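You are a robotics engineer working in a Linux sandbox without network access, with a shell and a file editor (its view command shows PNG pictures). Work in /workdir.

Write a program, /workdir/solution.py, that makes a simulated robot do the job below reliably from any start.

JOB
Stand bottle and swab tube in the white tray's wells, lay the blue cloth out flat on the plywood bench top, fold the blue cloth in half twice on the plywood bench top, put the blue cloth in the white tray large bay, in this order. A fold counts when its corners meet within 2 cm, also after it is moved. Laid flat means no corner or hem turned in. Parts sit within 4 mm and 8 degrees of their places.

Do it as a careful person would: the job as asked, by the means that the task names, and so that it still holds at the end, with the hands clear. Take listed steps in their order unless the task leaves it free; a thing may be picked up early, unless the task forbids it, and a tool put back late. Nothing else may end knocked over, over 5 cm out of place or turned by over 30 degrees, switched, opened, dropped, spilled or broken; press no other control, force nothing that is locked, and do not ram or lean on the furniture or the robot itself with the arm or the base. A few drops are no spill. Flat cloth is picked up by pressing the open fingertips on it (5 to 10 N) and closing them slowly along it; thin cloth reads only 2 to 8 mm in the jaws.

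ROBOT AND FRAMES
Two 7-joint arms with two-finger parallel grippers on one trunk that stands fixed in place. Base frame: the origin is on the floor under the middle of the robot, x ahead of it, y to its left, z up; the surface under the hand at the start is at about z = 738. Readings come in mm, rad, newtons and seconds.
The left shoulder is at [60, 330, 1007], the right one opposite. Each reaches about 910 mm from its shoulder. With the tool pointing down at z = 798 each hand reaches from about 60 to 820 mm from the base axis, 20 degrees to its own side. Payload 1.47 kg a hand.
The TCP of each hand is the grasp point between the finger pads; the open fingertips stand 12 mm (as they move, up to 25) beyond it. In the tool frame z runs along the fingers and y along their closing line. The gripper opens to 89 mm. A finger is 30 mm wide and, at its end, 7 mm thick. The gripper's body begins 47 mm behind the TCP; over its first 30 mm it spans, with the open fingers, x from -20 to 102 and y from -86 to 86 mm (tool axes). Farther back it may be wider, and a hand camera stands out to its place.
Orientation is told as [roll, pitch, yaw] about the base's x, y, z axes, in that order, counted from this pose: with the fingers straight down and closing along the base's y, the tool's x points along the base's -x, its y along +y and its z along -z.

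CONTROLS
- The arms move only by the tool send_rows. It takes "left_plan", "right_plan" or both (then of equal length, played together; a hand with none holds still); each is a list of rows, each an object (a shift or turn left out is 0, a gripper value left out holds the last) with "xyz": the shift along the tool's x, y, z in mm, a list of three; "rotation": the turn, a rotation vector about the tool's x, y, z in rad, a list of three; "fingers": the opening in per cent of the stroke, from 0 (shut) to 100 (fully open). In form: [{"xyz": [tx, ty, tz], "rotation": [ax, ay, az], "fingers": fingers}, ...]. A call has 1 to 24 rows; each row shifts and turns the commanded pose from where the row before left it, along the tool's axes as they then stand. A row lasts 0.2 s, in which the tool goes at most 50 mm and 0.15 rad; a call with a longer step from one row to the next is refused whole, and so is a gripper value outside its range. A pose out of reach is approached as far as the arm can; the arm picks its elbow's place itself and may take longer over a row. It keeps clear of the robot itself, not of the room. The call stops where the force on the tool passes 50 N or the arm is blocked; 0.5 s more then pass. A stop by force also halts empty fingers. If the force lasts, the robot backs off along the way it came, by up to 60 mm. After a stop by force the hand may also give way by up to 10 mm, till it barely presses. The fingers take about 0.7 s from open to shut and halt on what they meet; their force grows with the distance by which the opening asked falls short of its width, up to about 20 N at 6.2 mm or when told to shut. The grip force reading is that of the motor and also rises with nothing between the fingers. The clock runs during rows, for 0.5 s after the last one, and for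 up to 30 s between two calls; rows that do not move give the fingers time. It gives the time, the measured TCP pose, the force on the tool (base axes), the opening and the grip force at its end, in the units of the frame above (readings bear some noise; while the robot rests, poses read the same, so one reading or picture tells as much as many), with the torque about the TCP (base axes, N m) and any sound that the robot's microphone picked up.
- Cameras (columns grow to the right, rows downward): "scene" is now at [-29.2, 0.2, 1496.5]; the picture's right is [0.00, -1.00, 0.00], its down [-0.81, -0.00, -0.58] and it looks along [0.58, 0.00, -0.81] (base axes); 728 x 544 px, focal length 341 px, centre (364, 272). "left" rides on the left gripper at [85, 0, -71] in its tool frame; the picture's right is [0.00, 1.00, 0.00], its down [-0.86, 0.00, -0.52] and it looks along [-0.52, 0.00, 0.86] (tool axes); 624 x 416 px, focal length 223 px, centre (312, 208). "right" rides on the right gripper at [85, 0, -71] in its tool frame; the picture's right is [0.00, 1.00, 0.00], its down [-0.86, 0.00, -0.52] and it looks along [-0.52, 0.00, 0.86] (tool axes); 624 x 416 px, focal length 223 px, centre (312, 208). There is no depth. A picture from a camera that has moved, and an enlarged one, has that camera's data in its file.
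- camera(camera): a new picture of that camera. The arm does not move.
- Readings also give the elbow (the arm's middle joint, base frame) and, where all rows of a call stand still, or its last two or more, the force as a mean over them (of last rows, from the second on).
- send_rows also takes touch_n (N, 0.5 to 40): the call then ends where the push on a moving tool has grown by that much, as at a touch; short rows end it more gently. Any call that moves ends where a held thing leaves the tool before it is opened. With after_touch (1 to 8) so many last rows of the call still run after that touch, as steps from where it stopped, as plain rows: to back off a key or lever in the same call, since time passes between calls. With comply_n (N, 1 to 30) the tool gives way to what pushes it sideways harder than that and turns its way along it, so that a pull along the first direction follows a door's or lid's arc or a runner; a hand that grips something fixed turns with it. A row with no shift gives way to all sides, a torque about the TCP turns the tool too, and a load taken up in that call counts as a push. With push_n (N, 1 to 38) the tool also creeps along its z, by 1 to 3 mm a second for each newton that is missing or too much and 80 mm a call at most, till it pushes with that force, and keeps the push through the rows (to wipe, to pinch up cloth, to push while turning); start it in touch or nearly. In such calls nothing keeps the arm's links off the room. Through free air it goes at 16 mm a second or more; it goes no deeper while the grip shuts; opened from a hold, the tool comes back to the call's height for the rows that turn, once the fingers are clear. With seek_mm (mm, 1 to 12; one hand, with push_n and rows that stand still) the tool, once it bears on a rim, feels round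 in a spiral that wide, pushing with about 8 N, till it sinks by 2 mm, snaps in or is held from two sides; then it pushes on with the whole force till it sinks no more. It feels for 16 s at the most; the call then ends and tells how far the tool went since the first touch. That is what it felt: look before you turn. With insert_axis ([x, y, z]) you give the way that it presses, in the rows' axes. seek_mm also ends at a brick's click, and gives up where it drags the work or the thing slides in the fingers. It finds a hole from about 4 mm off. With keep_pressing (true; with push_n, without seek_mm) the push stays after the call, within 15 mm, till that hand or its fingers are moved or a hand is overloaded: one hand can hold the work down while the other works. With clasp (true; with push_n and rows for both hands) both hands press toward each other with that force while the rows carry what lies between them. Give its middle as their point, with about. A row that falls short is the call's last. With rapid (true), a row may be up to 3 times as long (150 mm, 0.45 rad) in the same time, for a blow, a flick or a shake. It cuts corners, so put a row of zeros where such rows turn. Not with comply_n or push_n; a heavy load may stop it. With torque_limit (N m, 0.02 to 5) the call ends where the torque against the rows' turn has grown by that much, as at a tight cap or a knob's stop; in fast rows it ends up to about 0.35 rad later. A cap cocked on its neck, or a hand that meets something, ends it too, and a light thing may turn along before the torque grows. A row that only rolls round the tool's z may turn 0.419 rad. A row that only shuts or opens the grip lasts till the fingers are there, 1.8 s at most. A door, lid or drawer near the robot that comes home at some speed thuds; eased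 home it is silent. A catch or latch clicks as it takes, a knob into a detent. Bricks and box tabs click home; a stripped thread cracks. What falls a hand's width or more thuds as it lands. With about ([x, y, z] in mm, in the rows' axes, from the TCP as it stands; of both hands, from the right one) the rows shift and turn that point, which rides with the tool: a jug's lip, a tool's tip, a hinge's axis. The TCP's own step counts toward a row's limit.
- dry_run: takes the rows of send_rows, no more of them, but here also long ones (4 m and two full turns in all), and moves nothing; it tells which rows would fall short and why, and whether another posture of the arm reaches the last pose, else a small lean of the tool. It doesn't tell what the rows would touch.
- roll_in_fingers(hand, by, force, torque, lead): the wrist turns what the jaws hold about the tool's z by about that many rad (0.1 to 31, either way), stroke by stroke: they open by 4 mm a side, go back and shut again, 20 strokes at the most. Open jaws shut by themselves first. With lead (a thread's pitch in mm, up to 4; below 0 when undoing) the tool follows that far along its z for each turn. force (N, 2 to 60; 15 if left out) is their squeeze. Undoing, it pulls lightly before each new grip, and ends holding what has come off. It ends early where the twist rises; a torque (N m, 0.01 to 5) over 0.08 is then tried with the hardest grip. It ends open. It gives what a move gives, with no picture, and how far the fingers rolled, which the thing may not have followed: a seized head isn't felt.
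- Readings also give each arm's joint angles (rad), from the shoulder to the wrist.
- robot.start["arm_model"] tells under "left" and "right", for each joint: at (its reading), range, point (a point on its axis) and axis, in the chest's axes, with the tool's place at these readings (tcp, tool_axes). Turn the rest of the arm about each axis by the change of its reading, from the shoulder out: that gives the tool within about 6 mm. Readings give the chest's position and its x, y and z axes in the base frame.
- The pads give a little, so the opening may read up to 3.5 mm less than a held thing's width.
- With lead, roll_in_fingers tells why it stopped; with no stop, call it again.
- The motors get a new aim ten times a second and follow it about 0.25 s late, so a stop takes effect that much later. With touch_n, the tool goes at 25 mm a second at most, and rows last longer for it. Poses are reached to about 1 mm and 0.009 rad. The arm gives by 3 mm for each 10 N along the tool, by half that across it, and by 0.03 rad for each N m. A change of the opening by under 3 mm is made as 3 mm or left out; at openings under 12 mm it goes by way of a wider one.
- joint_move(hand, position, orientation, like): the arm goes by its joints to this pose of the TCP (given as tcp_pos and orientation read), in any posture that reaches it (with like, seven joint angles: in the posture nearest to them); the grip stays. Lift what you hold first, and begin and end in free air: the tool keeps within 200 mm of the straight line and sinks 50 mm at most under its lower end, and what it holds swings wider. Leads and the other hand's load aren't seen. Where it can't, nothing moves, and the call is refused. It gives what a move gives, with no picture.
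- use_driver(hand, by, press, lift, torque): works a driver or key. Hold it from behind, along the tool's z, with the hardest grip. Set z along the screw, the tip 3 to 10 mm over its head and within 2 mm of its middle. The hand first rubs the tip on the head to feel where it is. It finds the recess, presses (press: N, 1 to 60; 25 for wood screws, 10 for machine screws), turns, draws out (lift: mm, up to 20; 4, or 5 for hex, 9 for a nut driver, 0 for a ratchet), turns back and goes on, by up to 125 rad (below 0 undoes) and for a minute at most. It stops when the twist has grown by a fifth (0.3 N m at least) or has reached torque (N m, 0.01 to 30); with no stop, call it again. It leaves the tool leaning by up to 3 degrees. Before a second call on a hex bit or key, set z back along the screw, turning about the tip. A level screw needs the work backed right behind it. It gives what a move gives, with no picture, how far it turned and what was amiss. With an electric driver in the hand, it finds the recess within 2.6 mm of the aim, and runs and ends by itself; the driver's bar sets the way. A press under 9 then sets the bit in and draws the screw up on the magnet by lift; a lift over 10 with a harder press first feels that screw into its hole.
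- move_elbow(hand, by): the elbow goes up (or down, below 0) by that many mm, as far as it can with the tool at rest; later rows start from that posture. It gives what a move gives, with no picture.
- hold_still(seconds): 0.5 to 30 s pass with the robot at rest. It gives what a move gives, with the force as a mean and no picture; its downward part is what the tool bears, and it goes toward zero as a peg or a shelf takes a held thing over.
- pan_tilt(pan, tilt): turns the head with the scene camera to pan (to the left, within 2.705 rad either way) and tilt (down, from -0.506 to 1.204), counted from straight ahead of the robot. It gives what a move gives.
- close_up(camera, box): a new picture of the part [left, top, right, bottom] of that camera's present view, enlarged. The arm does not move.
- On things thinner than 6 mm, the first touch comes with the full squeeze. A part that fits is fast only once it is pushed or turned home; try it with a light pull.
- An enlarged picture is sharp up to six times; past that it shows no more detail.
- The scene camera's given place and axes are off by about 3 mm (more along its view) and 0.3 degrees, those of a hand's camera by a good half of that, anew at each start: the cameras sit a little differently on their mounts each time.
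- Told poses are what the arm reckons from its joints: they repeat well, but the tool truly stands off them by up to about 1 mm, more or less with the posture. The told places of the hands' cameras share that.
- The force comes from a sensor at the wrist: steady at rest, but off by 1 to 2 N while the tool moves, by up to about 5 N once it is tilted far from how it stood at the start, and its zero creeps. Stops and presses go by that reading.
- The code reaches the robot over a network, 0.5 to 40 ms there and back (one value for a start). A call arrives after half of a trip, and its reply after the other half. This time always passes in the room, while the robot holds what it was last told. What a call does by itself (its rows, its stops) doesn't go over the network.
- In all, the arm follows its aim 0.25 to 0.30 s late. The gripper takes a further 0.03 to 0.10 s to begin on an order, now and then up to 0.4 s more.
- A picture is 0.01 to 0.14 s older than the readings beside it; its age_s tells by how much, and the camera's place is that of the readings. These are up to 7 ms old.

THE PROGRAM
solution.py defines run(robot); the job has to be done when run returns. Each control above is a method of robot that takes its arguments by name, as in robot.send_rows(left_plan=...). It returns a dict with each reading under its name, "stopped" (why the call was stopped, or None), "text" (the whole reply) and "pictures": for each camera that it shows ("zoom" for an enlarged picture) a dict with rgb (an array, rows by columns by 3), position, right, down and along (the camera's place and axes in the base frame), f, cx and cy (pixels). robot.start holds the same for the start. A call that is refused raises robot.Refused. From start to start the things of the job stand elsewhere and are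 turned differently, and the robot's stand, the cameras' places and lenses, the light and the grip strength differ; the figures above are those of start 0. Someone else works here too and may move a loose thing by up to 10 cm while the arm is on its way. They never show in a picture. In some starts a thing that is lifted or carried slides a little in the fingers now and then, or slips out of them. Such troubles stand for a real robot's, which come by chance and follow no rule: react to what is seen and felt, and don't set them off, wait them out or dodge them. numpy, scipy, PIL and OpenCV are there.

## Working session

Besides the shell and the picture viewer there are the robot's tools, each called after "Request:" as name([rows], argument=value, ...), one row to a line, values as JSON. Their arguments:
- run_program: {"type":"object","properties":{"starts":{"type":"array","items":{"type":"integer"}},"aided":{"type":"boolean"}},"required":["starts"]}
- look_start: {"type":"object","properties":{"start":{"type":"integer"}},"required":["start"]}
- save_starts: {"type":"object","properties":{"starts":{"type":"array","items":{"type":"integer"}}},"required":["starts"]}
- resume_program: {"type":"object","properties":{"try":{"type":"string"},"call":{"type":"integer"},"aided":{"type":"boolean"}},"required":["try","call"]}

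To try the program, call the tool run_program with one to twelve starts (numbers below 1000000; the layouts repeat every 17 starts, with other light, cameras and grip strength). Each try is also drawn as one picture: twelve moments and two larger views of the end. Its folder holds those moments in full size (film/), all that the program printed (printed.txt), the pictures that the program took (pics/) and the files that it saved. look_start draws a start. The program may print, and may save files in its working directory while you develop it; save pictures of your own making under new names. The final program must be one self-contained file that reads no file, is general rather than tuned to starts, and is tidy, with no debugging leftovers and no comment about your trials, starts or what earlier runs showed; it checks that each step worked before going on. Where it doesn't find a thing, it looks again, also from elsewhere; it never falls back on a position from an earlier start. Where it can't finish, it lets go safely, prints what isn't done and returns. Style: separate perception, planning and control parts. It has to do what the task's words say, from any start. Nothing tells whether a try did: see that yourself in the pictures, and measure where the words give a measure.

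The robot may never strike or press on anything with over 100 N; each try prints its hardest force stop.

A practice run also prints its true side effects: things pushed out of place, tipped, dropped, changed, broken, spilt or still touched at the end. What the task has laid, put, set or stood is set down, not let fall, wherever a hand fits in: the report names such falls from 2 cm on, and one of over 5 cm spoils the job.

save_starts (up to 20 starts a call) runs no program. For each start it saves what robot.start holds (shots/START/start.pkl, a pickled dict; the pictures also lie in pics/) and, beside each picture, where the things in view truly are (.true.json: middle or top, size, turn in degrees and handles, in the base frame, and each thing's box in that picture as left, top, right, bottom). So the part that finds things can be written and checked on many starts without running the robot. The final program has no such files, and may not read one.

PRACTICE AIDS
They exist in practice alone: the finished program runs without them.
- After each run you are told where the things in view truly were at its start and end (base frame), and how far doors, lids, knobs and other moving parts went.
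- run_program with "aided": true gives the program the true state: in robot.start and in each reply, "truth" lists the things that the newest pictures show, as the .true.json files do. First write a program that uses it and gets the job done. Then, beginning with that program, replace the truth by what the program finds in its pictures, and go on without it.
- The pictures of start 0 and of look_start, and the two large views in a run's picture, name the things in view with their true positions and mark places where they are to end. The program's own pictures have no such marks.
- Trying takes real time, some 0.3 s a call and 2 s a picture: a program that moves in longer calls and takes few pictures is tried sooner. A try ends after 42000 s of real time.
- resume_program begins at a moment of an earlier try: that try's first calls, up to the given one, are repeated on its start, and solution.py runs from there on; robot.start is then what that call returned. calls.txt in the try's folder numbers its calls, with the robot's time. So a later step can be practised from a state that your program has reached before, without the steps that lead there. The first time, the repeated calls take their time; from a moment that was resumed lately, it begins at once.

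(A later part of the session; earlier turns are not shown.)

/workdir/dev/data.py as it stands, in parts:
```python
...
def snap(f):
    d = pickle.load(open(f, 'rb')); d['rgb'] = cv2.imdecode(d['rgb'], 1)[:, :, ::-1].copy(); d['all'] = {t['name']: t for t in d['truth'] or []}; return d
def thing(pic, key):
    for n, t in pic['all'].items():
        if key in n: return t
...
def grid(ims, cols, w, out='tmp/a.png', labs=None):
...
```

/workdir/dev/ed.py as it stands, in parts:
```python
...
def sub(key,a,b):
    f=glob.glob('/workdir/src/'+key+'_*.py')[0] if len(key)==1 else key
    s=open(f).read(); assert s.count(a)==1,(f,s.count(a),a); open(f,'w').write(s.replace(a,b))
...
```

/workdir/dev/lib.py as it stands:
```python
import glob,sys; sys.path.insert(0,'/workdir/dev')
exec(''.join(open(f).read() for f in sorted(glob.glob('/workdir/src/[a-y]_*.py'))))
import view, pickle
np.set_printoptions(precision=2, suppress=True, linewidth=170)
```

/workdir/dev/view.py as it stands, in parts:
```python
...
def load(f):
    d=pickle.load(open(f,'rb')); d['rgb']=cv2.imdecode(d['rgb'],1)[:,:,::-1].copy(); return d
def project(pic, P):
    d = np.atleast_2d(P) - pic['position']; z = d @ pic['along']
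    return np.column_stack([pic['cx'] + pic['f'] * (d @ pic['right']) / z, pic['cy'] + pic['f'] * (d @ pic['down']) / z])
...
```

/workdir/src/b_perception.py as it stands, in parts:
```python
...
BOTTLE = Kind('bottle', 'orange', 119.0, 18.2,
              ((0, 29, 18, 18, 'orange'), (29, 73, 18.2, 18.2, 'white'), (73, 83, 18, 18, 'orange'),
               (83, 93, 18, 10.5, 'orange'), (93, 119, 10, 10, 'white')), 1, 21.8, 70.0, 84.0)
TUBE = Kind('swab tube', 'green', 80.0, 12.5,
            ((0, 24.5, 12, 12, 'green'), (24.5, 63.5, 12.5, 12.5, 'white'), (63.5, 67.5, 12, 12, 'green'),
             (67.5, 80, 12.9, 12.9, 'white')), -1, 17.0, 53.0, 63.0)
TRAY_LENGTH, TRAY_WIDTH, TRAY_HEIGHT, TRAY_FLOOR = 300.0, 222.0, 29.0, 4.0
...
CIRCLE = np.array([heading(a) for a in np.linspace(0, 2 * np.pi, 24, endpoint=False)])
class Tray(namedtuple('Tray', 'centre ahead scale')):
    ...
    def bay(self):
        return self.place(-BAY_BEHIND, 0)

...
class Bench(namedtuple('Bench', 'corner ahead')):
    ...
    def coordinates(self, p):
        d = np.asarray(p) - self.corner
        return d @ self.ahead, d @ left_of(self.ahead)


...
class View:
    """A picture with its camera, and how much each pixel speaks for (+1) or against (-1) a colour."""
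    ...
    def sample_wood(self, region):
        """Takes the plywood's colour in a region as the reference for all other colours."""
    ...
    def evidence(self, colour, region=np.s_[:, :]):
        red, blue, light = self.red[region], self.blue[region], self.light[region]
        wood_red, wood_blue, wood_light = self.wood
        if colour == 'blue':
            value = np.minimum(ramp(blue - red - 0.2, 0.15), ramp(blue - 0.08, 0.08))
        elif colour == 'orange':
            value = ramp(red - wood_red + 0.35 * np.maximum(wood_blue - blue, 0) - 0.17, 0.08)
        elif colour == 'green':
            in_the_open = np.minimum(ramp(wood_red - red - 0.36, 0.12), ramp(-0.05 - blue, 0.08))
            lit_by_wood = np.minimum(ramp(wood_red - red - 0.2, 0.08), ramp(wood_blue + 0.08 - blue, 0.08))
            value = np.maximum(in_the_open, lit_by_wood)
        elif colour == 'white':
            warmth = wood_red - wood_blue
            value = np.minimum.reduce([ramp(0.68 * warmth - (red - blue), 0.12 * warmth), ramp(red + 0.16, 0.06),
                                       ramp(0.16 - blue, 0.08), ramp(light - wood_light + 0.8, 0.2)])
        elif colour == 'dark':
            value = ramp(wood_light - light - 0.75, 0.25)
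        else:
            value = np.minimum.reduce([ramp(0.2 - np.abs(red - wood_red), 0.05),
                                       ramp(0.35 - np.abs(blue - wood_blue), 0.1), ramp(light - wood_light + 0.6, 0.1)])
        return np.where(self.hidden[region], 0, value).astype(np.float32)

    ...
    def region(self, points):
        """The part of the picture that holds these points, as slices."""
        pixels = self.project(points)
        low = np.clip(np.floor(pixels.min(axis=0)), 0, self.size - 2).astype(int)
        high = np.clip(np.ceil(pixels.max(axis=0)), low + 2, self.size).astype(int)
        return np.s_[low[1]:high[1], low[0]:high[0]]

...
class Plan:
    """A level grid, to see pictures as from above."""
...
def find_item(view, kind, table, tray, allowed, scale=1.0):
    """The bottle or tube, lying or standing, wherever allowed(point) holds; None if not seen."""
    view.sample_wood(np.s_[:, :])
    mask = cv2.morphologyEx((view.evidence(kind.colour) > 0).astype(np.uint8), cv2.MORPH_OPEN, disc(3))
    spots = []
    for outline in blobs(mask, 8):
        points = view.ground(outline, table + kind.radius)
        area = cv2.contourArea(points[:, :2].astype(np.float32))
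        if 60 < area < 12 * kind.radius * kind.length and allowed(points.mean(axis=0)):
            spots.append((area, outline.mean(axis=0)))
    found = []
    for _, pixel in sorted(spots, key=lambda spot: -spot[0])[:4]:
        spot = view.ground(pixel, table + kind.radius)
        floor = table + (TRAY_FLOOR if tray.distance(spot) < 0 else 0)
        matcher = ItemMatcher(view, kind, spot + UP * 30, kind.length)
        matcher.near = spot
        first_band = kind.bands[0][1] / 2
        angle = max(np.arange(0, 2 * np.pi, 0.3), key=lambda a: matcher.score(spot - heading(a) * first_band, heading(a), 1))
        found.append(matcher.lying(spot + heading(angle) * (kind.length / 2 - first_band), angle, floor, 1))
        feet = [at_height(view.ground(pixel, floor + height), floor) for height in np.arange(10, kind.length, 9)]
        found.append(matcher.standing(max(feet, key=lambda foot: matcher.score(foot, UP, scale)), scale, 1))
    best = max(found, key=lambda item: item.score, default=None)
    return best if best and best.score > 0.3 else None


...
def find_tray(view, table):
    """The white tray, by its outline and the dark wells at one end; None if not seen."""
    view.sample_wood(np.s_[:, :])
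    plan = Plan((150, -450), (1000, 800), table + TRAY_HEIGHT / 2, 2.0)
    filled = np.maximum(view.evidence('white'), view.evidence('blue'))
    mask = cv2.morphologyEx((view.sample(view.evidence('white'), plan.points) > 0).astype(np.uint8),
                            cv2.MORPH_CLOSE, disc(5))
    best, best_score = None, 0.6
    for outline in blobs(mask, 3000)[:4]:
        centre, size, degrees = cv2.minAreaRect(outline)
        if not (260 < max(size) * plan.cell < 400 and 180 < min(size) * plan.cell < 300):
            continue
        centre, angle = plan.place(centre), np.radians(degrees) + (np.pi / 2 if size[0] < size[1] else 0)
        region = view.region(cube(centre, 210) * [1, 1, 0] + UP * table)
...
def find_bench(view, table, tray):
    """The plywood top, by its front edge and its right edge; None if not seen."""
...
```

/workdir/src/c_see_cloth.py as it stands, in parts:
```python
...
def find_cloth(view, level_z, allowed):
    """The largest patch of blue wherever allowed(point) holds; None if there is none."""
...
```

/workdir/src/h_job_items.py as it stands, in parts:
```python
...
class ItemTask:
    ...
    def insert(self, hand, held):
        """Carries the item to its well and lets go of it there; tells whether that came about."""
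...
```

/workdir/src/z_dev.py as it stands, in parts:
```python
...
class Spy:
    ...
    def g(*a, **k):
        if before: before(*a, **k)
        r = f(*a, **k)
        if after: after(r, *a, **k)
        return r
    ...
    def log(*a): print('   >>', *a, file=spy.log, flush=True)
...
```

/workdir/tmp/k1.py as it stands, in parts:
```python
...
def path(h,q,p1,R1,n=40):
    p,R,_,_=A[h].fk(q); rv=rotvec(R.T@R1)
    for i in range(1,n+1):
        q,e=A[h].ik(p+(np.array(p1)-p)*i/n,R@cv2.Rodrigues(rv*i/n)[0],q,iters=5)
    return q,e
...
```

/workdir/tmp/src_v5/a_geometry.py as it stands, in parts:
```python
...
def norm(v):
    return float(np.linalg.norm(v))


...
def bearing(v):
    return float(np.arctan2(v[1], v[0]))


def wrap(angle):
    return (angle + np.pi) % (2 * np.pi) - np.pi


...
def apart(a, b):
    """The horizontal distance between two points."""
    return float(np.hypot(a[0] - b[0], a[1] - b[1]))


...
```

Request:
run_program(starts=[106,110,123,132,147,155,129,100,115,124,142,159], aided=true)

```text
start 106: the program ran to its end; ended at 4 s after 3 calls; force stops 0; side effects: none; picture: runs/072_start106/film.png
truly, at the start (base frame, mm): orange cleaner bottle middle [358.0, -93.0, 751.0], turned -111.0 degrees; green swab tube middle [397.0, -184.0, 745.0], turned -67.0 degrees; blue cloth middle [552.0, -158.0, 754.0], its own corners [[660.0, -241.0, 733.0], [630.0, -152.0, 733.0], [492.0, -84.0, 736.0], [496.0, -205.0, 754.0]], 27% lying open; plywood bench top top [735.0, 262.0, 733.0], turned -99.0 degrees; white tray large bay top [522.0, 398.0, 736.0], turned -99.0 degrees; white cleaning tray middle [558.0, 392.0, 747.0], turned -99.0 degrees
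truly, at the end (base frame, mm): orange cleaner bottle middle [358.0, -93.0, 751.0], turned -111.0 degrees; green swab tube middle [397.0, -184.0, 745.0], turned -67.0 degrees; blue cloth middle [552.0, -158.0, 754.0], its own corners [[660.0, -241.0, 733.0], [630.0, -152.0, 733.0], [492.0, -84.0, 736.0], [496.0, -205.0, 754.0]], 27% lying open; plywood bench top top [735.0, 262.0, 733.0], turned -99.0 degrees; white tray large bay top [522.0, 398.0, 736.0], turned -99.0 degrees; white cleaning tray middle [558.0, 392.0, 747.0], turned -99.0 degrees; test monitor middle [617.0, -630.0, 829.0], turned -99.0 degrees

start 110: the program ran to its end; ended at 4 s after 3 calls; force stops 0; side effects: none; picture: runs/072_start110/film.png
truly, at the start (base frame, mm): orange cleaner bottle middle [425.0, -215.0, 756.0], turned -84.0 degrees; green swab tube middle [396.0, -309.0, 751.0], turned -80.0 degrees; blue cloth middle [583.0, -224.0, 759.0], its own corners [[711.0, -269.0, 738.0], [655.0, -192.0, 738.0], [505.0, -176.0, 738.0], [541.0, -291.0, 747.0]], 27% lying open; plywood bench top top [624.0, 234.0, 738.0], turned -81.0 degrees; white tray large bay top [379.0, 295.0, 742.0], turned -81.0 degrees; white cleaning tray middle [415.0, 301.0, 752.0], turned -81.0 degrees
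truly, at the end (base frame, mm): orange cleaner bottle middle [425.0, -215.0, 756.0], turned -84.0 degrees; green swab tube middle [396.0, -309.0, 751.0], turned -80.0 degrees; blue cloth middle [583.0, -224.0, 759.0], its own corners [[711.0, -269.0, 738.0], [655.0, -192.0, 738.0], [505.0, -176.0, 738.0], [541.0, -291.0, 747.0]], 27% lying open; plywood bench top top [624.0, 234.0, 738.0], turned -81.0 degrees; white tray large bay top [379.0, 295.0, 742.0], turned -81.0 degrees; white cleaning tray middle [415.0, 301.0, 752.0], turned -81.0 degrees

start 123: the program ran to its end; ended at 4 s after 3 calls; force stops 0; side effects: none; picture: runs/072_start123/film.png
truly, at the start (base frame, mm): orange cleaner bottle middle [358.0, -93.0, 751.0], turned -111.0 degrees; green swab tube middle [397.0, -184.0, 745.0], turned -67.0 degrees; blue cloth middle [552.0, -158.0, 754.0], its own corners [[660.0, -241.0, 733.0], [630.0, -152.0, 733.0], [492.0, -84.0, 736.0], [496.0, -205.0, 754.0]], 27% lying open; plywood bench top top [735.0, 262.0, 733.0], turned -99.0 degrees; white tray large bay top [522.0, 398.0, 736.0], turned -99.0 degrees; white cleaning tray middle [558.0, 392.0, 747.0], turned -99.0 degrees
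truly, at the end (base frame, mm): orange cleaner bottle middle [358.0, -93.0, 751.0], turned -111.0 degrees; green swab tube middle [397.0, -184.0, 745.0], turned -67.0 degrees; blue cloth middle [552.0, -158.0, 754.0], its own corners [[660.0, -241.0, 733.0], [630.0, -152.0, 733.0], [492.0, -84.0, 736.0], [496.0, -205.0, 754.0]], 27% lying open; plywood bench top top [735.0, 262.0, 733.0], turned -99.0 degrees; white tray large bay top [522.0, 398.0, 736.0], turned -99.0 degrees; white cleaning tray middle [558.0, 392.0, 747.0], turned -99.0 degrees; test monitor middle [617.0, -630.0, 829.0], turned -99.0 degrees

start 132: the program ran to its end; ended at 4 s after 3 calls; force stops 0; side effects: none; picture: runs/072_start132/film.png
truly, at the start (base frame, mm): orange cleaner bottle middle [476.0, -141.0, 756.0], turned -92.0 degrees; green swab tube middle [454.0, -210.0, 750.0], turned -75.0 degrees; blue cloth middle [639.0, -135.0, 757.0], its own corners [[770.0, -172.0, 738.0], [710.0, -98.0, 738.0], [558.0, -88.0, 738.0], [600.0, -204.0, 744.0]], 28% lying open; plywood bench top top [658.0, 326.0, 737.0], turned -78.0 degrees; white tray large bay top [410.0, 375.0, 741.0], turned -78.0 degrees; white cleaning tray middle [447.0, 383.0, 752.0], turned -78.0 degrees; test monitor middle [871.0, -549.0, 834.0], turned -78.0 degrees
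truly, at the end (base frame, mm): orange cleaner bottle middle [476.0, -141.0, 756.0], turned -92.0 degrees; green swab tube middle [454.0, -210.0, 750.0], turned -75.0 degrees; blue cloth middle [639.0, -135.0, 757.0], its own corners [[770.0, -172.0, 738.0], [710.0, -98.0, 738.0], [558.0, -88.0, 738.0], [600.0, -204.0, 744.0]], 28% lying open; plywood bench top top [658.0, 326.0, 737.0], turned -78.0 degrees; white tray large bay top [410.0, 375.0, 741.0], turned -78.0 degrees; white cleaning tray middle [447.0, 383.0, 752.0], turned -78.0 degrees

start 147: the program ran to its end; ended at 4 s after 3 calls; force stops 0; side effects: none; picture: runs/072_start147/film.png
truly, at the start (base frame, mm): orange cleaner bottle middle [392.0, -150.0, 760.0], turned -71.0 degrees; green swab tube middle [392.0, -240.0, 755.0], turned -106.0 degrees; blue cloth middle [588.0, -188.0, 763.0], its own corners [[706.0, -255.0, 743.0], [664.0, -170.0, 743.0], [518.0, -122.0, 745.0], [538.0, -242.0, 763.0]], 27% lying open; plywood bench top top [711.0, 254.0, 742.0], turned -91.0 degrees; white tray large bay top [482.0, 359.0, 746.0], turned -91.0 degrees; white cleaning tray middle [519.0, 359.0, 756.0], turned -91.0 degrees
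truly, at the end (base frame, mm): orange cleaner bottle middle [392.0, -150.0, 760.0], turned -71.0 degrees; green swab tube middle [392.0, -240.0, 755.0], turned -106.0 degrees; blue cloth middle [588.0, -188.0, 763.0], its own corners [[706.0, -255.0, 743.0], [664.0, -170.0, 743.0], [518.0, -122.0, 745.0], [538.0, -242.0, 763.0]], 27% lying open; plywood bench top top [711.0, 254.0, 742.0], turned -91.0 degrees; white tray large bay top [482.0, 359.0, 746.0], turned -91.0 degrees; white cleaning tray middle [519.0, 359.0, 756.0], turned -91.0 degrees

start 155: the program ran to its end; ended at 4 s after 3 calls; force stops 0; side effects: none; picture: runs/072_start155/film.png
truly, at the start (base frame, mm): orange cleaner bottle middle [427.0, -161.0, 760.0], turned -85.0 degrees; green swab tube middle [424.0, -218.0, 754.0], turned -91.0 degrees; blue cloth middle [579.0, -156.0, 762.0], its own corners [[704.0, -212.0, 742.0], [654.0, -131.0, 742.0], [504.0, -99.0, 742.0], [529.0, -219.0, 753.0]], 28% lying open; plywood bench top top [659.0, 296.0, 742.0], turned -86.0 degrees; white tray large bay top [421.0, 378.0, 745.0], turned -86.0 degrees; white cleaning tray middle [457.0, 381.0, 756.0], turned -86.0 degrees
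truly, at the end (base frame, mm): orange cleaner bottle middle [427.0, -161.0, 760.0], turned -85.0 degrees; green swab tube middle [424.0, -218.0, 754.0], turned -91.0 degrees; blue cloth middle [579.0, -156.0, 762.0], its own corners [[704.0, -212.0, 742.0], [654.0, -131.0, 742.0], [504.0, -99.0, 742.0], [529.0, -219.0, 753.0]], 28% lying open; plywood bench top top [659.0, 296.0, 742.0], turned -86.0 degrees; white tray large bay top [421.0, 378.0, 745.0], turned -86.0 degrees; white cleaning tray middle [457.0, 381.0, 756.0], turned -86.0 degrees

start 129: the program ran to its end; ended at 4 s after 3 calls; force stops 0; side effects: none; picture: runs/072_start129/film.png
truly, at the start (base frame, mm): orange cleaner bottle middle [450.0, -218.0, 759.0], turned -93.0 degrees; green swab tube middle [457.0, -297.0, 753.0], turned -68.0 degrees; blue cloth middle [591.0, -226.0, 763.0], its own corners [[718.0, -275.0, 742.0], [664.0, -198.0, 742.0], [514.0, -174.0, 742.0], [546.0, -292.0, 750.0]], 27% lying open; plywood bench top top [648.0, 229.0, 741.0], turned -83.0 degrees; white tray large bay top [406.0, 299.0, 745.0], turned -83.0 degrees; white cleaning tray middle [442.0, 304.0, 755.0], turned -83.0 degrees
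truly, at the end (base frame, mm): orange cleaner bottle middle [450.0, -218.0, 759.0], turned -93.0 degrees; green swab tube middle [457.0, -297.0, 753.0], turned -68.0 degrees; blue cloth middle [591.0, -226.0, 763.0], its own corners [[718.0, -275.0, 742.0], [664.0, -198.0, 742.0], [514.0, -174.0, 742.0], [546.0, -292.0, 750.0]], 27% lying open; plywood bench top top [648.0, 229.0, 741.0], turned -83.0 degrees; white tray large bay top [406.0, 299.0, 745.0], turned -83.0 degrees; white cleaning tray middle [442.0, 304.0, 755.0], turned -83.0 degrees

start 100: the program ran to its end; ended at 4 s after 3 calls; force stops 0; side effects: none; picture: runs/072_start100/film.png
truly, at the start (base frame, mm): orange cleaner bottle middle [358.0, -112.0, 751.0], turned -103.0 degrees; green swab tube middle [355.0, -205.0, 745.0], turned -83.0 degrees; blue cloth middle [518.0, -154.0, 753.0], its own corners [[634.0, -227.0, 733.0], [596.0, -140.0, 733.0], [452.0, -79.0, 737.0], [460.0, -209.0, 740.0]], 28% lying open; plywood bench top top [666.0, 281.0, 732.0], turned -94.0 degrees; white tray large bay top [442.0, 399.0, 736.0], turned -94.0 degrees; white cleaning tray middle [480.0, 396.0, 747.0], turned -94.0 degrees
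truly, at the end (base frame, mm): orange cleaner bottle middle [358.0, -112.0, 751.0], turned -103.0 degrees; green swab tube middle [355.0, -205.0, 745.0], turned -83.0 degrees; blue cloth middle [518.0, -154.0, 753.0], its own corners [[634.0, -227.0, 733.0], [596.0, -140.0, 733.0], [452.0, -79.0, 737.0], [460.0, -209.0, 740.0]], 28% lying open; plywood bench top top [666.0, 281.0, 732.0], turned -94.0 degrees; white tray large bay top [442.0, 399.0, 736.0], turned -94.0 degrees; white cleaning tray middle [480.0, 396.0, 747.0], turned -94.0 degrees; test monitor middle [623.0, -618.0, 829.0], turned -94.0 degrees

start 115: the program ran to its end; ended at 4 s after 3 calls; force stops 0; side effects: none; picture: runs/072_start115/film.png
truly, at the start (base frame, mm): orange cleaner bottle middle [476.0, -141.0, 756.0], turned -92.0 degrees; green swab tube middle [454.0, -210.0, 750.0], turned -75.0 degrees; blue cloth middle [639.0, -135.0, 757.0], its own corners [[770.0, -172.0, 738.0], [710.0, -98.0, 738.0], [558.0, -88.0, 738.0], [600.0, -204.0, 744.0]], 28% lying open; plywood bench top top [658.0, 326.0, 737.0], turned -78.0 degrees; white tray large bay top [410.0, 375.0, 741.0], turned -78.0 degrees; white cleaning tray middle [447.0, 383.0, 752.0], turned -78.0 degrees
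truly, at the end (base frame, mm): orange cleaner bottle middle [476.0, -141.0, 756.0], turned -92.0 degrees; green swab tube middle [454.0, -210.0, 750.0], turned -75.0 degrees; blue cloth middle [639.0, -135.0, 757.0], its own corners [[770.0, -172.0, 738.0], [710.0, -98.0, 738.0], [558.0, -88.0, 738.0], [600.0, -204.0, 744.0]], 28% lying open; plywood bench top top [658.0, 326.0, 737.0], turned -78.0 degrees; white tray large bay top [410.0, 375.0, 741.0], turned -78.0 degrees; white cleaning tray middle [447.0, 383.0, 752.0], turned -78.0 degrees

start 124: the program ran to its end; ended at 4 s after 3 calls; force stops 0; side effects: none; picture: runs/072_start124/film.png
truly, at the start (base frame, mm): orange cleaner bottle middle [419.0, -183.0, 762.0], turned -96.0 degrees; green swab tube middle [418.0, -252.0, 756.0], turned -100.0 degrees; blue cloth middle [567.0, -228.0, 765.0], its own corners [[683.0, -296.0, 745.0], [643.0, -211.0, 745.0], [497.0, -161.0, 748.0], [517.0, -281.0, 765.0]], 26% lying open; plywood bench top top [694.0, 213.0, 744.0], turned -92.0 degrees; white tray large bay top [467.0, 321.0, 748.0], turned -92.0 degrees; white cleaning tray middle [503.0, 319.0, 758.0], turned -92.0 degrees
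truly, at the end (base frame, mm): orange cleaner bottle middle [419.0, -183.0, 762.0], turned -96.0 degrees; green swab tube middle [418.0, -252.0, 756.0], turned -100.0 degrees; blue cloth middle [567.0, -228.0, 765.0], its own corners [[683.0, -296.0, 745.0], [643.0, -211.0, 745.0], [497.0, -161.0, 748.0], [517.0, -281.0, 765.0]], 26% lying open; plywood bench top top [694.0, 213.0, 744.0], turned -92.0 degrees; white tray large bay top [467.0, 321.0, 748.0], turned -92.0 degrees; white cleaning tray middle [503.0, 319.0, 758.0], turned -92.0 degrees

start 142: the program ran to its end; ended at 5 s after 4 calls; force stops 0; side effects: none; picture: runs/072_start142/film.png
truly, at the start (base frame, mm): orange cleaner bottle middle [508.0, -157.0, 752.0], turned -86.0 degrees; green swab tube middle [486.0, -221.0, 746.0], turned -71.0 degrees; blue cloth middle [656.0, -151.0, 754.0], its own corners [[784.0, -202.0, 734.0], [731.0, -123.0, 734.0], [580.0, -96.0, 734.0], [609.0, -219.0, 737.0]], 28% lying open; plywood bench top top [723.0, 304.0, 734.0], turned -84.0 degrees; white tray large bay top [482.0, 379.0, 737.0], turned -84.0 degrees; white cleaning tray middle [519.0, 383.0, 748.0], turned -84.0 degrees
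truly, at the end (base frame, mm): orange cleaner bottle middle [508.0, -157.0, 752.0], turned -86.0 degrees; green swab tube middle [486.0, -221.0, 746.0], turned -71.0 degrees; blue cloth middle [656.0, -151.0, 754.0], its own corners [[784.0, -202.0, 734.0], [731.0, -123.0, 734.0], [580.0, -96.0, 734.0], [609.0, -219.0, 737.0]], 28% lying open; plywood bench top top [723.0, 304.0, 734.0], turned -84.0 degrees; white tray large bay top [482.0, 379.0, 737.0], turned -84.0 degrees; white cleaning tray middle [519.0, 383.0, 748.0], turned -84.0 degrees

start 159: the program ran to its end; ended at 4 s after 3 calls; force stops 0; side effects: none; picture: runs/072_start159/film.png
truly, at the start (base frame, mm): orange cleaner bottle middle [508.0, -157.0, 752.0], turned -86.0 degrees; green swab tube middle [486.0, -221.0, 746.0], turned -71.0 degrees; blue cloth middle [656.0, -151.0, 754.0], its own corners [[784.0, -202.0, 734.0], [731.0, -123.0, 734.0], [580.0, -96.0, 734.0], [609.0, -219.0, 737.0]], 28% lying open; plywood bench top top [723.0, 304.0, 734.0], turned -84.0 degrees; white tray large bay top [482.0, 379.0, 737.0], turned -84.0 degrees; white cleaning tray middle [519.0, 383.0, 748.0], turned -84.0 degrees
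truly, at the end (base frame, mm): orange cleaner bottle middle [508.0, -157.0, 752.0], turned -86.0 degrees; green swab tube middle [486.0, -221.0, 746.0], turned -71.0 degrees; blue cloth middle [656.0, -151.0, 754.0], its own corners [[784.0, -202.0, 734.0], [731.0, -123.0, 734.0], [580.0, -96.0, 734.0], [609.0, -219.0, 737.0]], 28% lying open; plywood bench top top [723.0, 304.0, 734.0], turned -84.0 degrees; white tray large bay top [482.0, 379.0, 737.0], turned -84.0 degrees; white cleaning tray middle [519.0, 383.0, 748.0], turned -84.0 degrees
```

```bash
cd /workdir; cat > dev/p3.py <<'E'
exec(open('dev/lib.py').read())
import data, os, multiprocessing
def one(f):
    s=f.split('/')[1].split('start')[1]+('' if '001' in f.split('/')[2] else 'w')
    pic=data.snap(f); v=View(pic); b=data.thing(pic,'bench'); z=b['top'][2]; bay=data.thing(pic,'large bay'); out=[]
    t=find_tray(v,738.0); t=find_tray(v,z) if t else None
    if t is None: return '%s NO TRAY'%s
    e=apart(t.bay(),np.array(bay['top'])); a=np.degrees(wrap(bearing(t.ahead)-np.radians(bay['yaw']+90)))
    if e>11 or abs(a)>2: out.append('tray %.0f %.1f %.2f'%(e,a,t.scale))
    B=find_bench(v,z,t)
    if B is None: return '%s NO BENCH'%s
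    c=np.array(B.coordinates(np.array(b['top'])))
    if abs(c[0]-400)>12 or abs(c[1]-600)>16: out.append('bench %s'%c.round())
    def on(p):
        a,l=B.coordinates(p); return -10<a<750 and -60<l<1150
    cl=find_cloth(v,z+2,on)
    if cl is None or not 0.25<cl.share<0.36: out.append('cloth %s'%(cl and round(cl.share,2)))
    if 'items' in sys.argv:
      for k,n in ((BOTTLE,'bottle'),(TUBE,'tube')):
        it=find_item(v,k,z,t,on,1.0); tr=data.thing(pic,n)
        if tr and (it is None or apart(it.foot+it.axis*k.length/2,np.array(tr['centre']))>14): out.append(n+(' none' if it is None else ' off'))
    return '%s '%s+' '.join(out) if out else None
if __name__=='__main__':
    F={}
    for f in sorted(glob.glob('runs/*/snap001_scene.pkl')):
        d=pickle.load(open(f,'rb'))
        if d['truth'] and 2<d.get('state',{}).get('time',99)<9 and d['f']>400: F[f.split('/')[1][4:]]=f
    S=list(F.values())+glob.glob('runs/072*/snap002_scene.pkl')+['runs/068_start55/snap002_scene.pkl']; print(len(S))
    with multiprocessing.Pool(2) as p: print(*[r for r in p.map(one,S) if r],sep='; ')
E
OMP_NUM_THREADS=1 python dev/p3.py items
```

```text
77
1 cloth 0.25; 10 cloth 0.25; 3 cloth 0.23; 5 bench [388. 604.] cloth 0.24; 8 cloth 0.24; 14 cloth 0.24; 16 cloth 0.25; 17 cloth 0.24; 20 cloth 0.23; 21 tray 12 -0.1 1.01; 22 cloth 0.25; 30 cloth 0.23; 31 cloth 0.25; 33 cloth 0.25; 27 cloth 0.24; 37 cloth 0.23; 38 cloth 0.25; 39 cloth 0.25; 40 tray 12 0.1 1.02; 42 cloth 0.24; 44 cloth 0.25; 45 cloth 0.25; 47 cloth 0.25; 48 cloth 0.25; 50 cloth 0.24; 51 tray 13 0.6 1.01 cloth 0.24; 52 cloth 0.24; 54 cloth 0.23; 55 NO TRAY; 56 cloth 0.23; 106 cloth 0.25; 123 cloth 0.25; 124 cloth 0.25; 129 cloth 0.25; 132 cloth 0.24; 155 tray 12 0.3 0.95 cloth 0.25; 106w cloth 0.24; 124w cloth 0.24; 110w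 NO TRAY; 132w cloth 0.23; 155w tray 11 0.4 0.94 cloth 0.24 bottle none; 147w cloth 0.25; 123w cloth 0.24; 129w cloth 0.24; 55w NO TRAY
```

```bash
cd /workdir; cat dev/ed.py; python - <<'E'
import sys; sys.path.insert(0,'dev')
from ed import *
sub('b',"""            warmth = wood_red - wood_blue
""","""            # Glare bleaches the plywood too, so very bright pixels have to be paler to count.
            warmth = (wood_red - wood_blue) * np.interp(light, np.log([240, 260]), [1, 0.7])
""")
E
OMP_NUM_THREADS=1 python dev/p3.py items | sed 's/ *cloth 0.2[345]//g' | tr ';' '\n' | awk 'NF>1' | tr '\n' ';'; python - <<'E'
exec(open('dev/lib.py').read())
import data
ims=[]
for f in ['runs/068_start55/snap001_scene.pkl','runs/072_start110/snap002_scene.pkl','runs/072_start106/snap001_scene.pkl','runs/072_start110/snap001_scene.pkl']:
    d=data.snap(f); v=View(d); ims+=[d['rgb'],((v.evidence('white')+1)*127).astype(np.uint8),((v.evidence('blue')+1)*127).astype(np.uint8)]
data.grid(ims,6,320)
E
```

```text
import glob
def sub(key,a,b):
    f=glob.glob('/workdir/src/'+key+'_*.py')[0] if len(key)==1 else key
    s=open(f).read(); assert s.count(a)==1,(f,s.count(a),a); open(f,'w').write(s.replace(a,b))
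def block(key,start,end,new):
    f=glob.glob('/workdir/src/'+key+'_*.py')[0] if len(key)==1 else key
    s=open(f).read(); assert s.count(start)==1,(f,s.count(start),start); i=s.index(start); j=len(s) if end is None else s.index(end,i+1)
    open(f,'w').write(s[:i]+new+s[j:])
 5 bench [388. 604.]; 21 tray 12 -0.1 1.01; 40 tray 12 0.1 1.02; 51 tray 12 0.5 1.00; 155 tray 12 0.3 0.95; 110w NO TRAY; 155w tray 11 0.4 0.94 bottle none;
```

View /workdir/tmp/a.png

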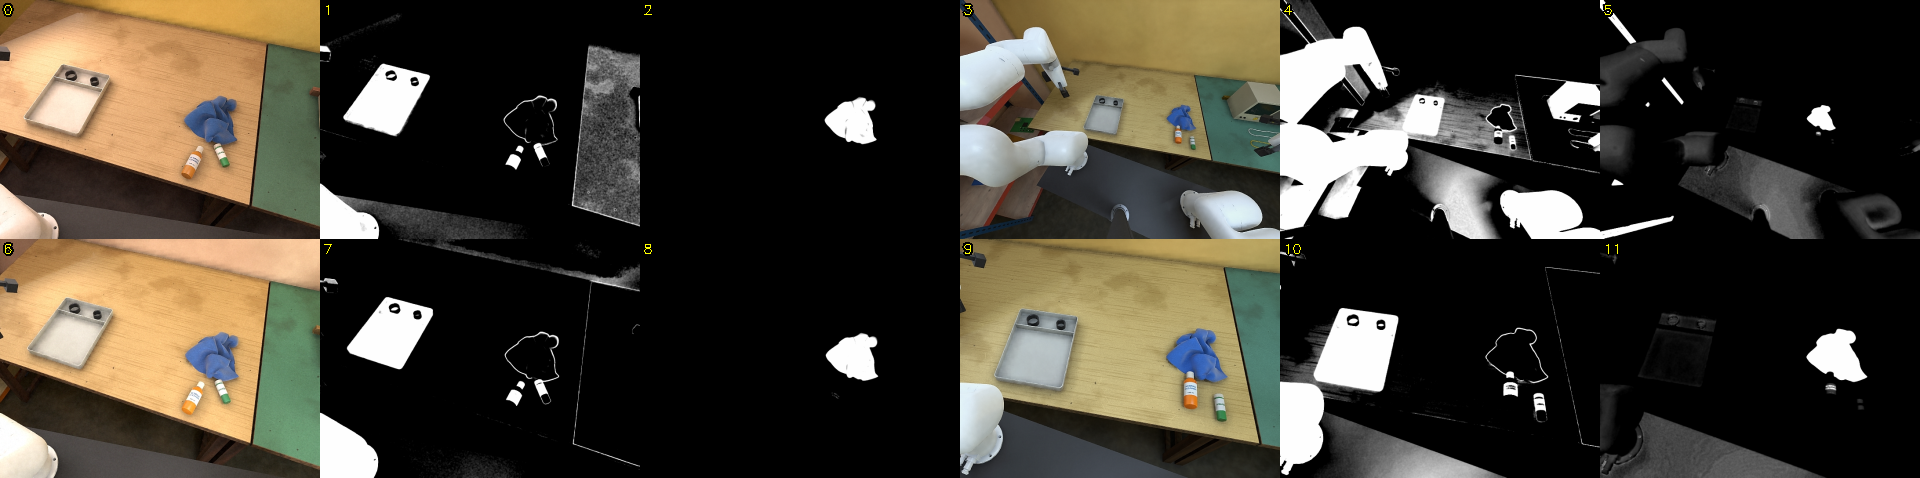

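```bash
cd /workdir; python - <<'E'
import sys; sys.path.insert(0,'dev')
from ed import *
sub('b',"""    view.sample_wood(np.s_[:, :])
    plan = Plan((150, -450), (1000, 800), table + TRAY_HEIGHT / 2, 2.0)
""","""    plan = Plan((150, -450), (1000, 800), table + TRAY_HEIGHT / 2, 2.0)
    view.sample_wood(view.region(plan.points.mean(axis=(0, 1)) + CIRCLE * 350))
""")
E
OMP_NUM_THREADS=1 python dev/p3.py | sed 's/ *cloth 0.2[345]//g' | tr ';' '\n' | awk 'NF>1' | tr '\n' ';'; cat > dev/cc.py <<'E'
import sys,itertools; sys.path.insert(0,'dev')
from view import *
ims=[];labs=[]
for f in sys.argv[3:]:
    d=load(f); t=[t for t in d['truth'] if 'cloth' in t['name']]
    o=np.array(t[0]['own_corners']) if t else np.zeros((4,3)); g=max(np.linalg.norm(a-b) for a,b in itertools.combinations(o,2))
    if g>70: continue
    im=d['rgb'][:,:,::-1].copy()
    for u,v in project(d,o): cv2.circle(im,(int(u),int(v)),3,(0,0,255),-1)
    ims.append(im); labs.append('%s %s G%.0f'%(f.split('/')[1][9:],os.path.basename(f)[4:7],g))
grid(ims,labs,int(sys.argv[1]),int(sys.argv[2]),'tmp/a.png')
E
python dev/cc.py 4 480 runs/068_start45/snap{094,111,192}_scene_c.pkl $(for s in 47 49 51 52 53 54; do ls runs/068_start$s/*_c.pkl | tail -1; done) $(for s in 46 50 56; do ls runs/068_start$s/*_c.pkl | head -1; done)
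```

```text
 5 bench [388. 604.]; 21 tray 12 -0.1 1.00; 40 tray 12 0.0 1.02; 51 tray 12 0.5 1.00; 155 tray 12 0.3 0.95; 155w tray 11 0.2 0.95;
```

View /workdir/tmp/a.png

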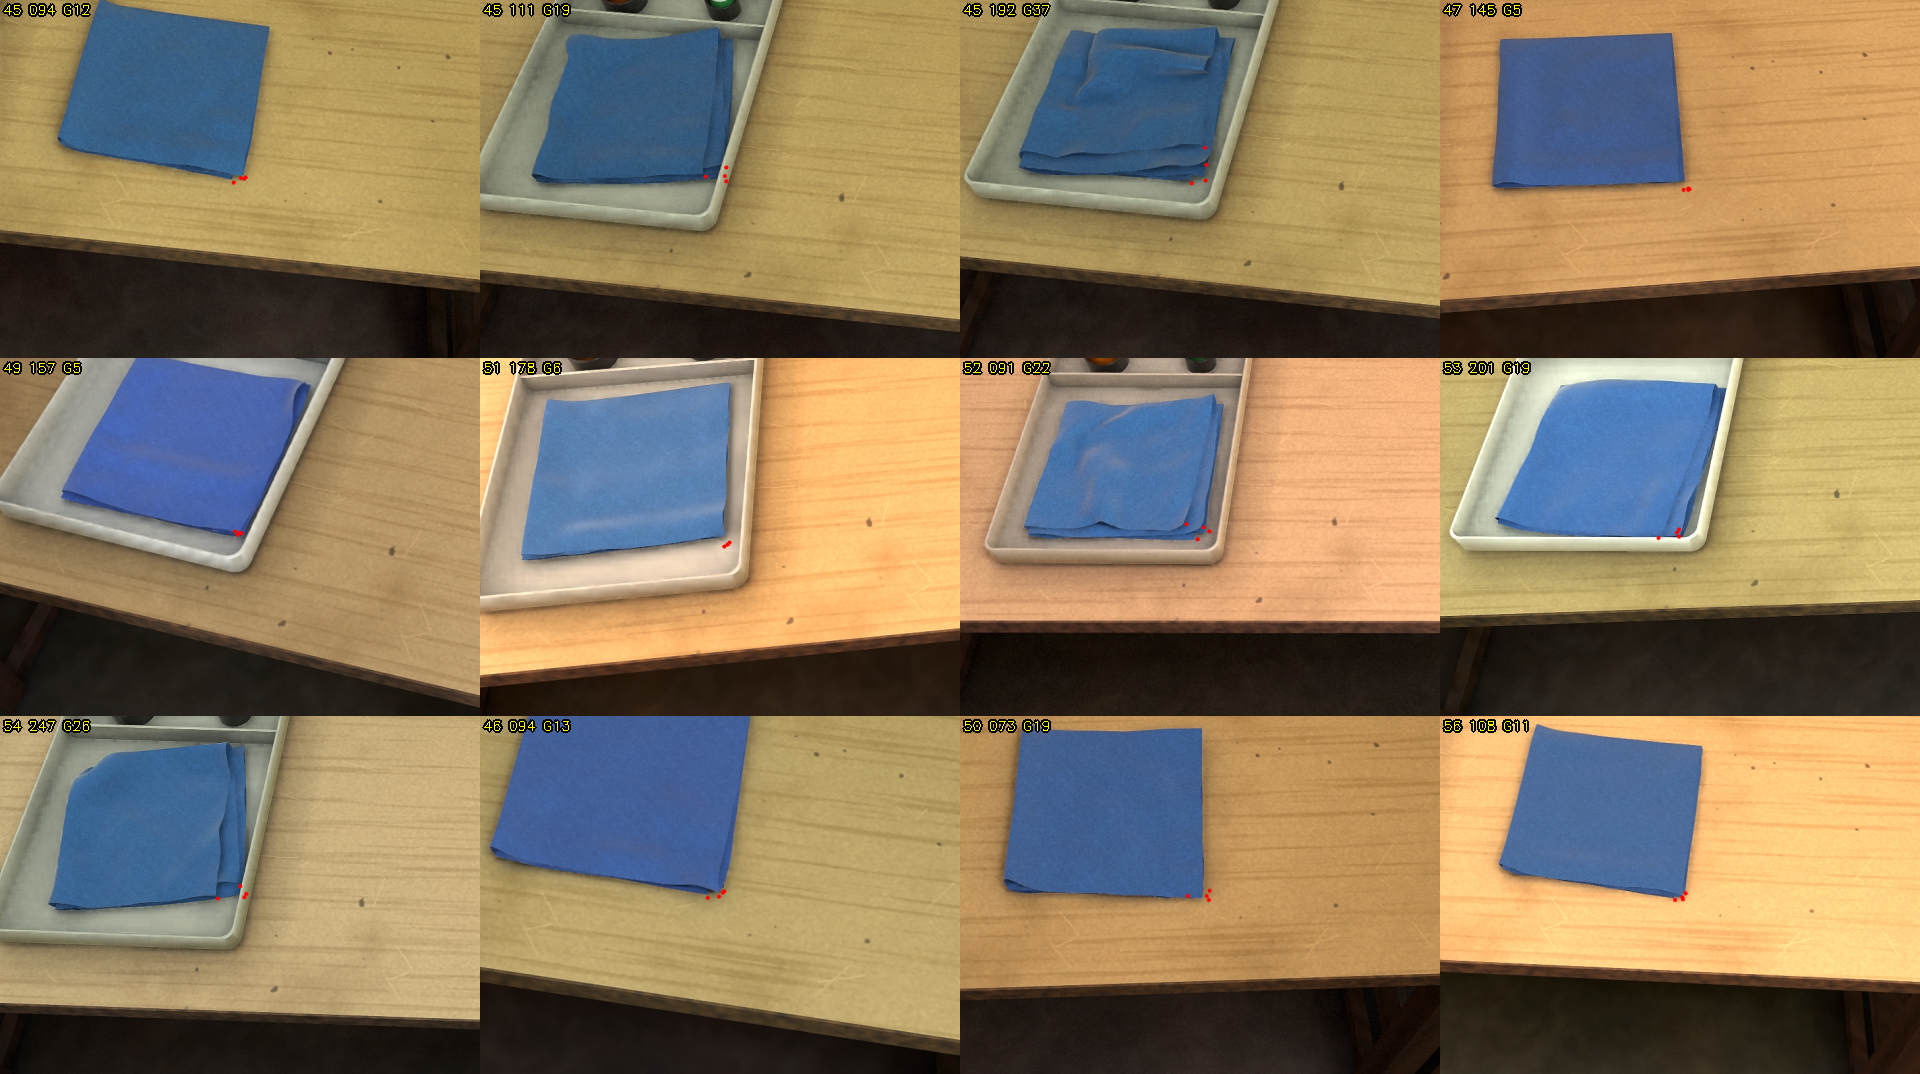

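```bash
cd /workdir; cat > dev/rg.py <<'E'
import sys,re,glob
for f in sorted(glob.glob('runs/%s_*/log.txt'%sys.argv[1])):
    L=open(f).read().split('\n'); on=False
    for i,l in enumerate(L):
        if 'reach ridge' in l: on=True; rec=[]; z0=None
        elif on and 'reach grasped' in l:
            on=False; g=re.findall(r'\[([^\]]*)\]',l); nxt=next((x for x in L[i:] if 'offsets' in x or 'AGAIN' in x),'')
            gs=[334-(float(x.split()[1])-float(x.split()[0])) if len(x.split())==2 else 0 for x in g[:2]]
            hang=[re.search(r" o (\S+)",x)[1] for x in L[i:i+22] if x.strip().startswith('left')][:4]
            print(f.split('/')[1][9:],' '.join(rec),'| g',gs,'hang',*hang,nxt[13:])
        elif on and l.strip().startswith('left'):
            z=float(re.search(r'\[([^\]]*)\]',l)[1].split(',')[2]); o,gf=map(float,re.search(r' o (\S+) (\S+)',l).groups())
            if z0 is None: z0=z-42
            if o<40: rec.append('h%.0f:%.1f(%.0f)'%(z-z0,o,gf))
E
python dev/rg.py 068; echo; python dev/rg.py 062
```

```text
45 h17:3.6(21) | g [53.0, 52.0] hang 3.6 3.6 3.6 3.2  (6 -5 0) (10 -6 0) (9 -4 1)
45 h17:3.2(21) | g [82.0, 85.0] hang 3.2 3.2 3.2 3.2  (16 -6 0) (14 -7 5) (12 -2 7)
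46 h17:3.1(23) | g [64.0, 64.0] hang 3.1 3.1 3.1 3.1  (11 -7 0) (10 -4 3) (8 0 4)
46 h16:3.5(23) | g [43.0, 46.0] hang 3.5 3.5 3.5 3.5  (7 -7 -1) (8 -9 6) (7 -1 5)
47 h17:2.8(28) | g [49.0, 46.0] hang 2.8 2.8 2.8 2.8  (13 4 0) (17 -7 0) (13 -7 2)
47 h16:4.0(28) | g [71.0, 69.0] hang 4.0 4.0 4.0 4.0  (2 0 1) (2 0 2) (3 3 2)
48 h17:11.5(28) | g [51.0, 49.0] hang 11.5 11.2 9.2 10.0  (60 -118 7) (64 -109 9) (11 -15 0)
48 h17:2.9(28) | g [78.0, 77.0] hang 2.9 2.9 2.9 2.9  (11 -1 2) (51 -27 1) (44 -23 5)
49 h16:0.0(22) h13:0.0(15) h8:2.2(28) h5:2.2(28) | g [75.0, 34.0] hang 29.9 29.9 29.9 29.9 
49 h16:3.2(28) | g [78.0, 74.0] hang 3.2 3.2 3.2 3.2  (11 -3 2) (11 -3 3) (6 -1 3)
50 h17:3.1(28) | g [79.0, 84.0] hang 3.1 3.1 3.1 3.1  (18 -4 0) (16 1 0) (17 5 2)
50 h16:11.2(28) | g [57.0, 51.0] hang 11.2 1.9 1.9 1.9  (53 -118 0) (61 -94 6) (-2 11 2)
51 h17:3.2(28) | g [79.0, 79.0] hang 3.2 3.2 3.2 3.2  (16 -11 -1) (16 -11 0) (16 -8 0)
51 h16:2.9(28) | g [40.0, 43.0] hang 2.9 2.9 2.9 2.9  (10 -4 0) (16 -4 -1) (17 0 -1)
52 h17:3.1(28) | g [77.0, 72.0] hang 3.1 3.1 3.1 3.1  (11 -5 1) (8 -4 5) (3 -0 9)
53 h16:4.1(28) | g [75.0, 77.0] hang 4.1 4.1 4.1 4.1  (2 0 1) (1 -2 4) (3 2 4)
53 h18:4.1(28) | g [84.0, 80.0] hang 4.1 4.1 4.1 4.1  (4 -2 1) (10 1 2) (9 5 2)
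54 h17:3.2(27) | g [58.0, 73.0] hang 3.2 3.2 3.2 3.2  (7 -5 1) (-1 -22 4) (13 -4 4)
54 h18:3.2(28) | g [78.0, 82.0] hang 3.2 3.2 3.2 3.2  (13 -5 0) (11 -4 1) (10 -1 10)
56 h16:3.6(28) | g [79.0, 74.0] hang 3.6 3.6 3.6 3.6  (7 -1 0) (9 -6 1) (6 -2 1)
56 h17:2.7(28) | g [81.0, 69.0] hang 2.7 2.7 2.7 2.7  (21 -5 0) (19 -12 6) (17 -7 14)

34 h42:24.4(0) h42:3.5(28) | g [84.0, 75.0] hang 3.5 3.5 3.5 3.5  (15 4 0) (20 -2 1) (19 1 1)
34 h42:24.1(0) h43:2.9(28) | g [79.0, 63.0] hang 2.9 2.9 2.9 2.9  (3 -2 1) (38 -24 1) (15 -16 18)
34 h42:24.4(0) h43:3.5(28) | g [80.0, 51.0] hang 2.9 2.9 2.9 2.9  (17 -7 0) (20 -14 7) (18 -3 7)
35 h42:24.4(0) h42:3.6(28) | g [87.0, 83.0] hang 3.6 3.6 4.0 4.0  (-2 -2 1) (2 4 2) (2 5 3)
36 h42:24.0(0) h44:4.0(28) | g [57.0, 45.0] hang 3.2 3.2 3.2 3.2  (13 -14 -1) (15 -14 3) (10 -12 3)
36 h42:24.4(0) h42:3.2(28) | g [74.0, 53.0] hang 3.2 3.2 3.2 3.2  (17 -14 0) (15 -9 1) (5 -5 2)
36 h42:24.4(0) h44:3.6(28) | g [74.0, 81.0] hang 3.6 3.6 4.0 4.0  (8 -4 0) (6 -4 1) (11 -5 1)
37 h42:24.3(0) h43:3.3(28) | g [83.0, 77.0] hang 3.3 3.3 3.3 3.3  (14 -3 2) (16 2 4) (14 5 3)
38 h42:24.1(0) h42:3.1(28) | g [77.0, 76.0] hang 3.1 3.1 3.1 3.1  (7 -5 0) (15 2 4) (12 -1 7)
39 h42:24.3(0) h42:4.9(6) | g [67.0, 48.0] hang 3.4 3.4 3.4 3.4  (16 -13 0) (17 -9 1) (2 -1 2)
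39 h42:24.3(0) h42:3.0(28) | g [90.0, 75.0] hang 3.0 3.0 3.0 3.0  (17 -3 0) (22 -4 0) (19 -6 2)
40 h42:23.9(0) h42:11.5(28) | g [52.0, 29.0] hang 11.5 11.5 11.2 11.2  (71 -141 0) (53 -203 0) (18 -13 0)
40 h42:23.9(0) h43:3.7(28) | g [84.0, 78.0] hang 3.7 3.7 3.7 3.7  (3 -3 1) (3 1 6) (-6 -10 14)
42 h42:23.5(0) h42:3.7(2) | g [68.0, 34.0] hang 3.7 3.7 3.7 3.7  (18 -1 0) (19 0 3) (1 6 4)
42 h42:24.5(0) h42:3.1(24) | g [85.0, 81.0] hang 3.1 3.1 3.1 3.1  (15 -1 0) (16 7 1) (12 3 3)
43 h42:24.5(0) h42:4.0(28) | g [81.0, 77.0] hang 4.0 4.0 4.0 4.0  (5 -1 6) (9 -1 7) (9 0 8)
44 h42:24.0(0) h44:3.3(27) | g [76.0, 75.0] hang 3.3 3.3 3.3 3.3  (12 -14 2) (14 -7 4) (8 -6 4)
44 h42:24.4(0) h44:4.4(28) | g [56.0, 45.0] hang 3.5 3.5 3.5 3.5  (5 4 0) (5 5 1) (-5 0 15)
45 h42:24.4(0) h43:3.6(21) | g [79.0, 81.0] hang 3.6 3.6 3.6 3.6  (-2 -2 1) (3 -6 0) (3 -1 0)
```

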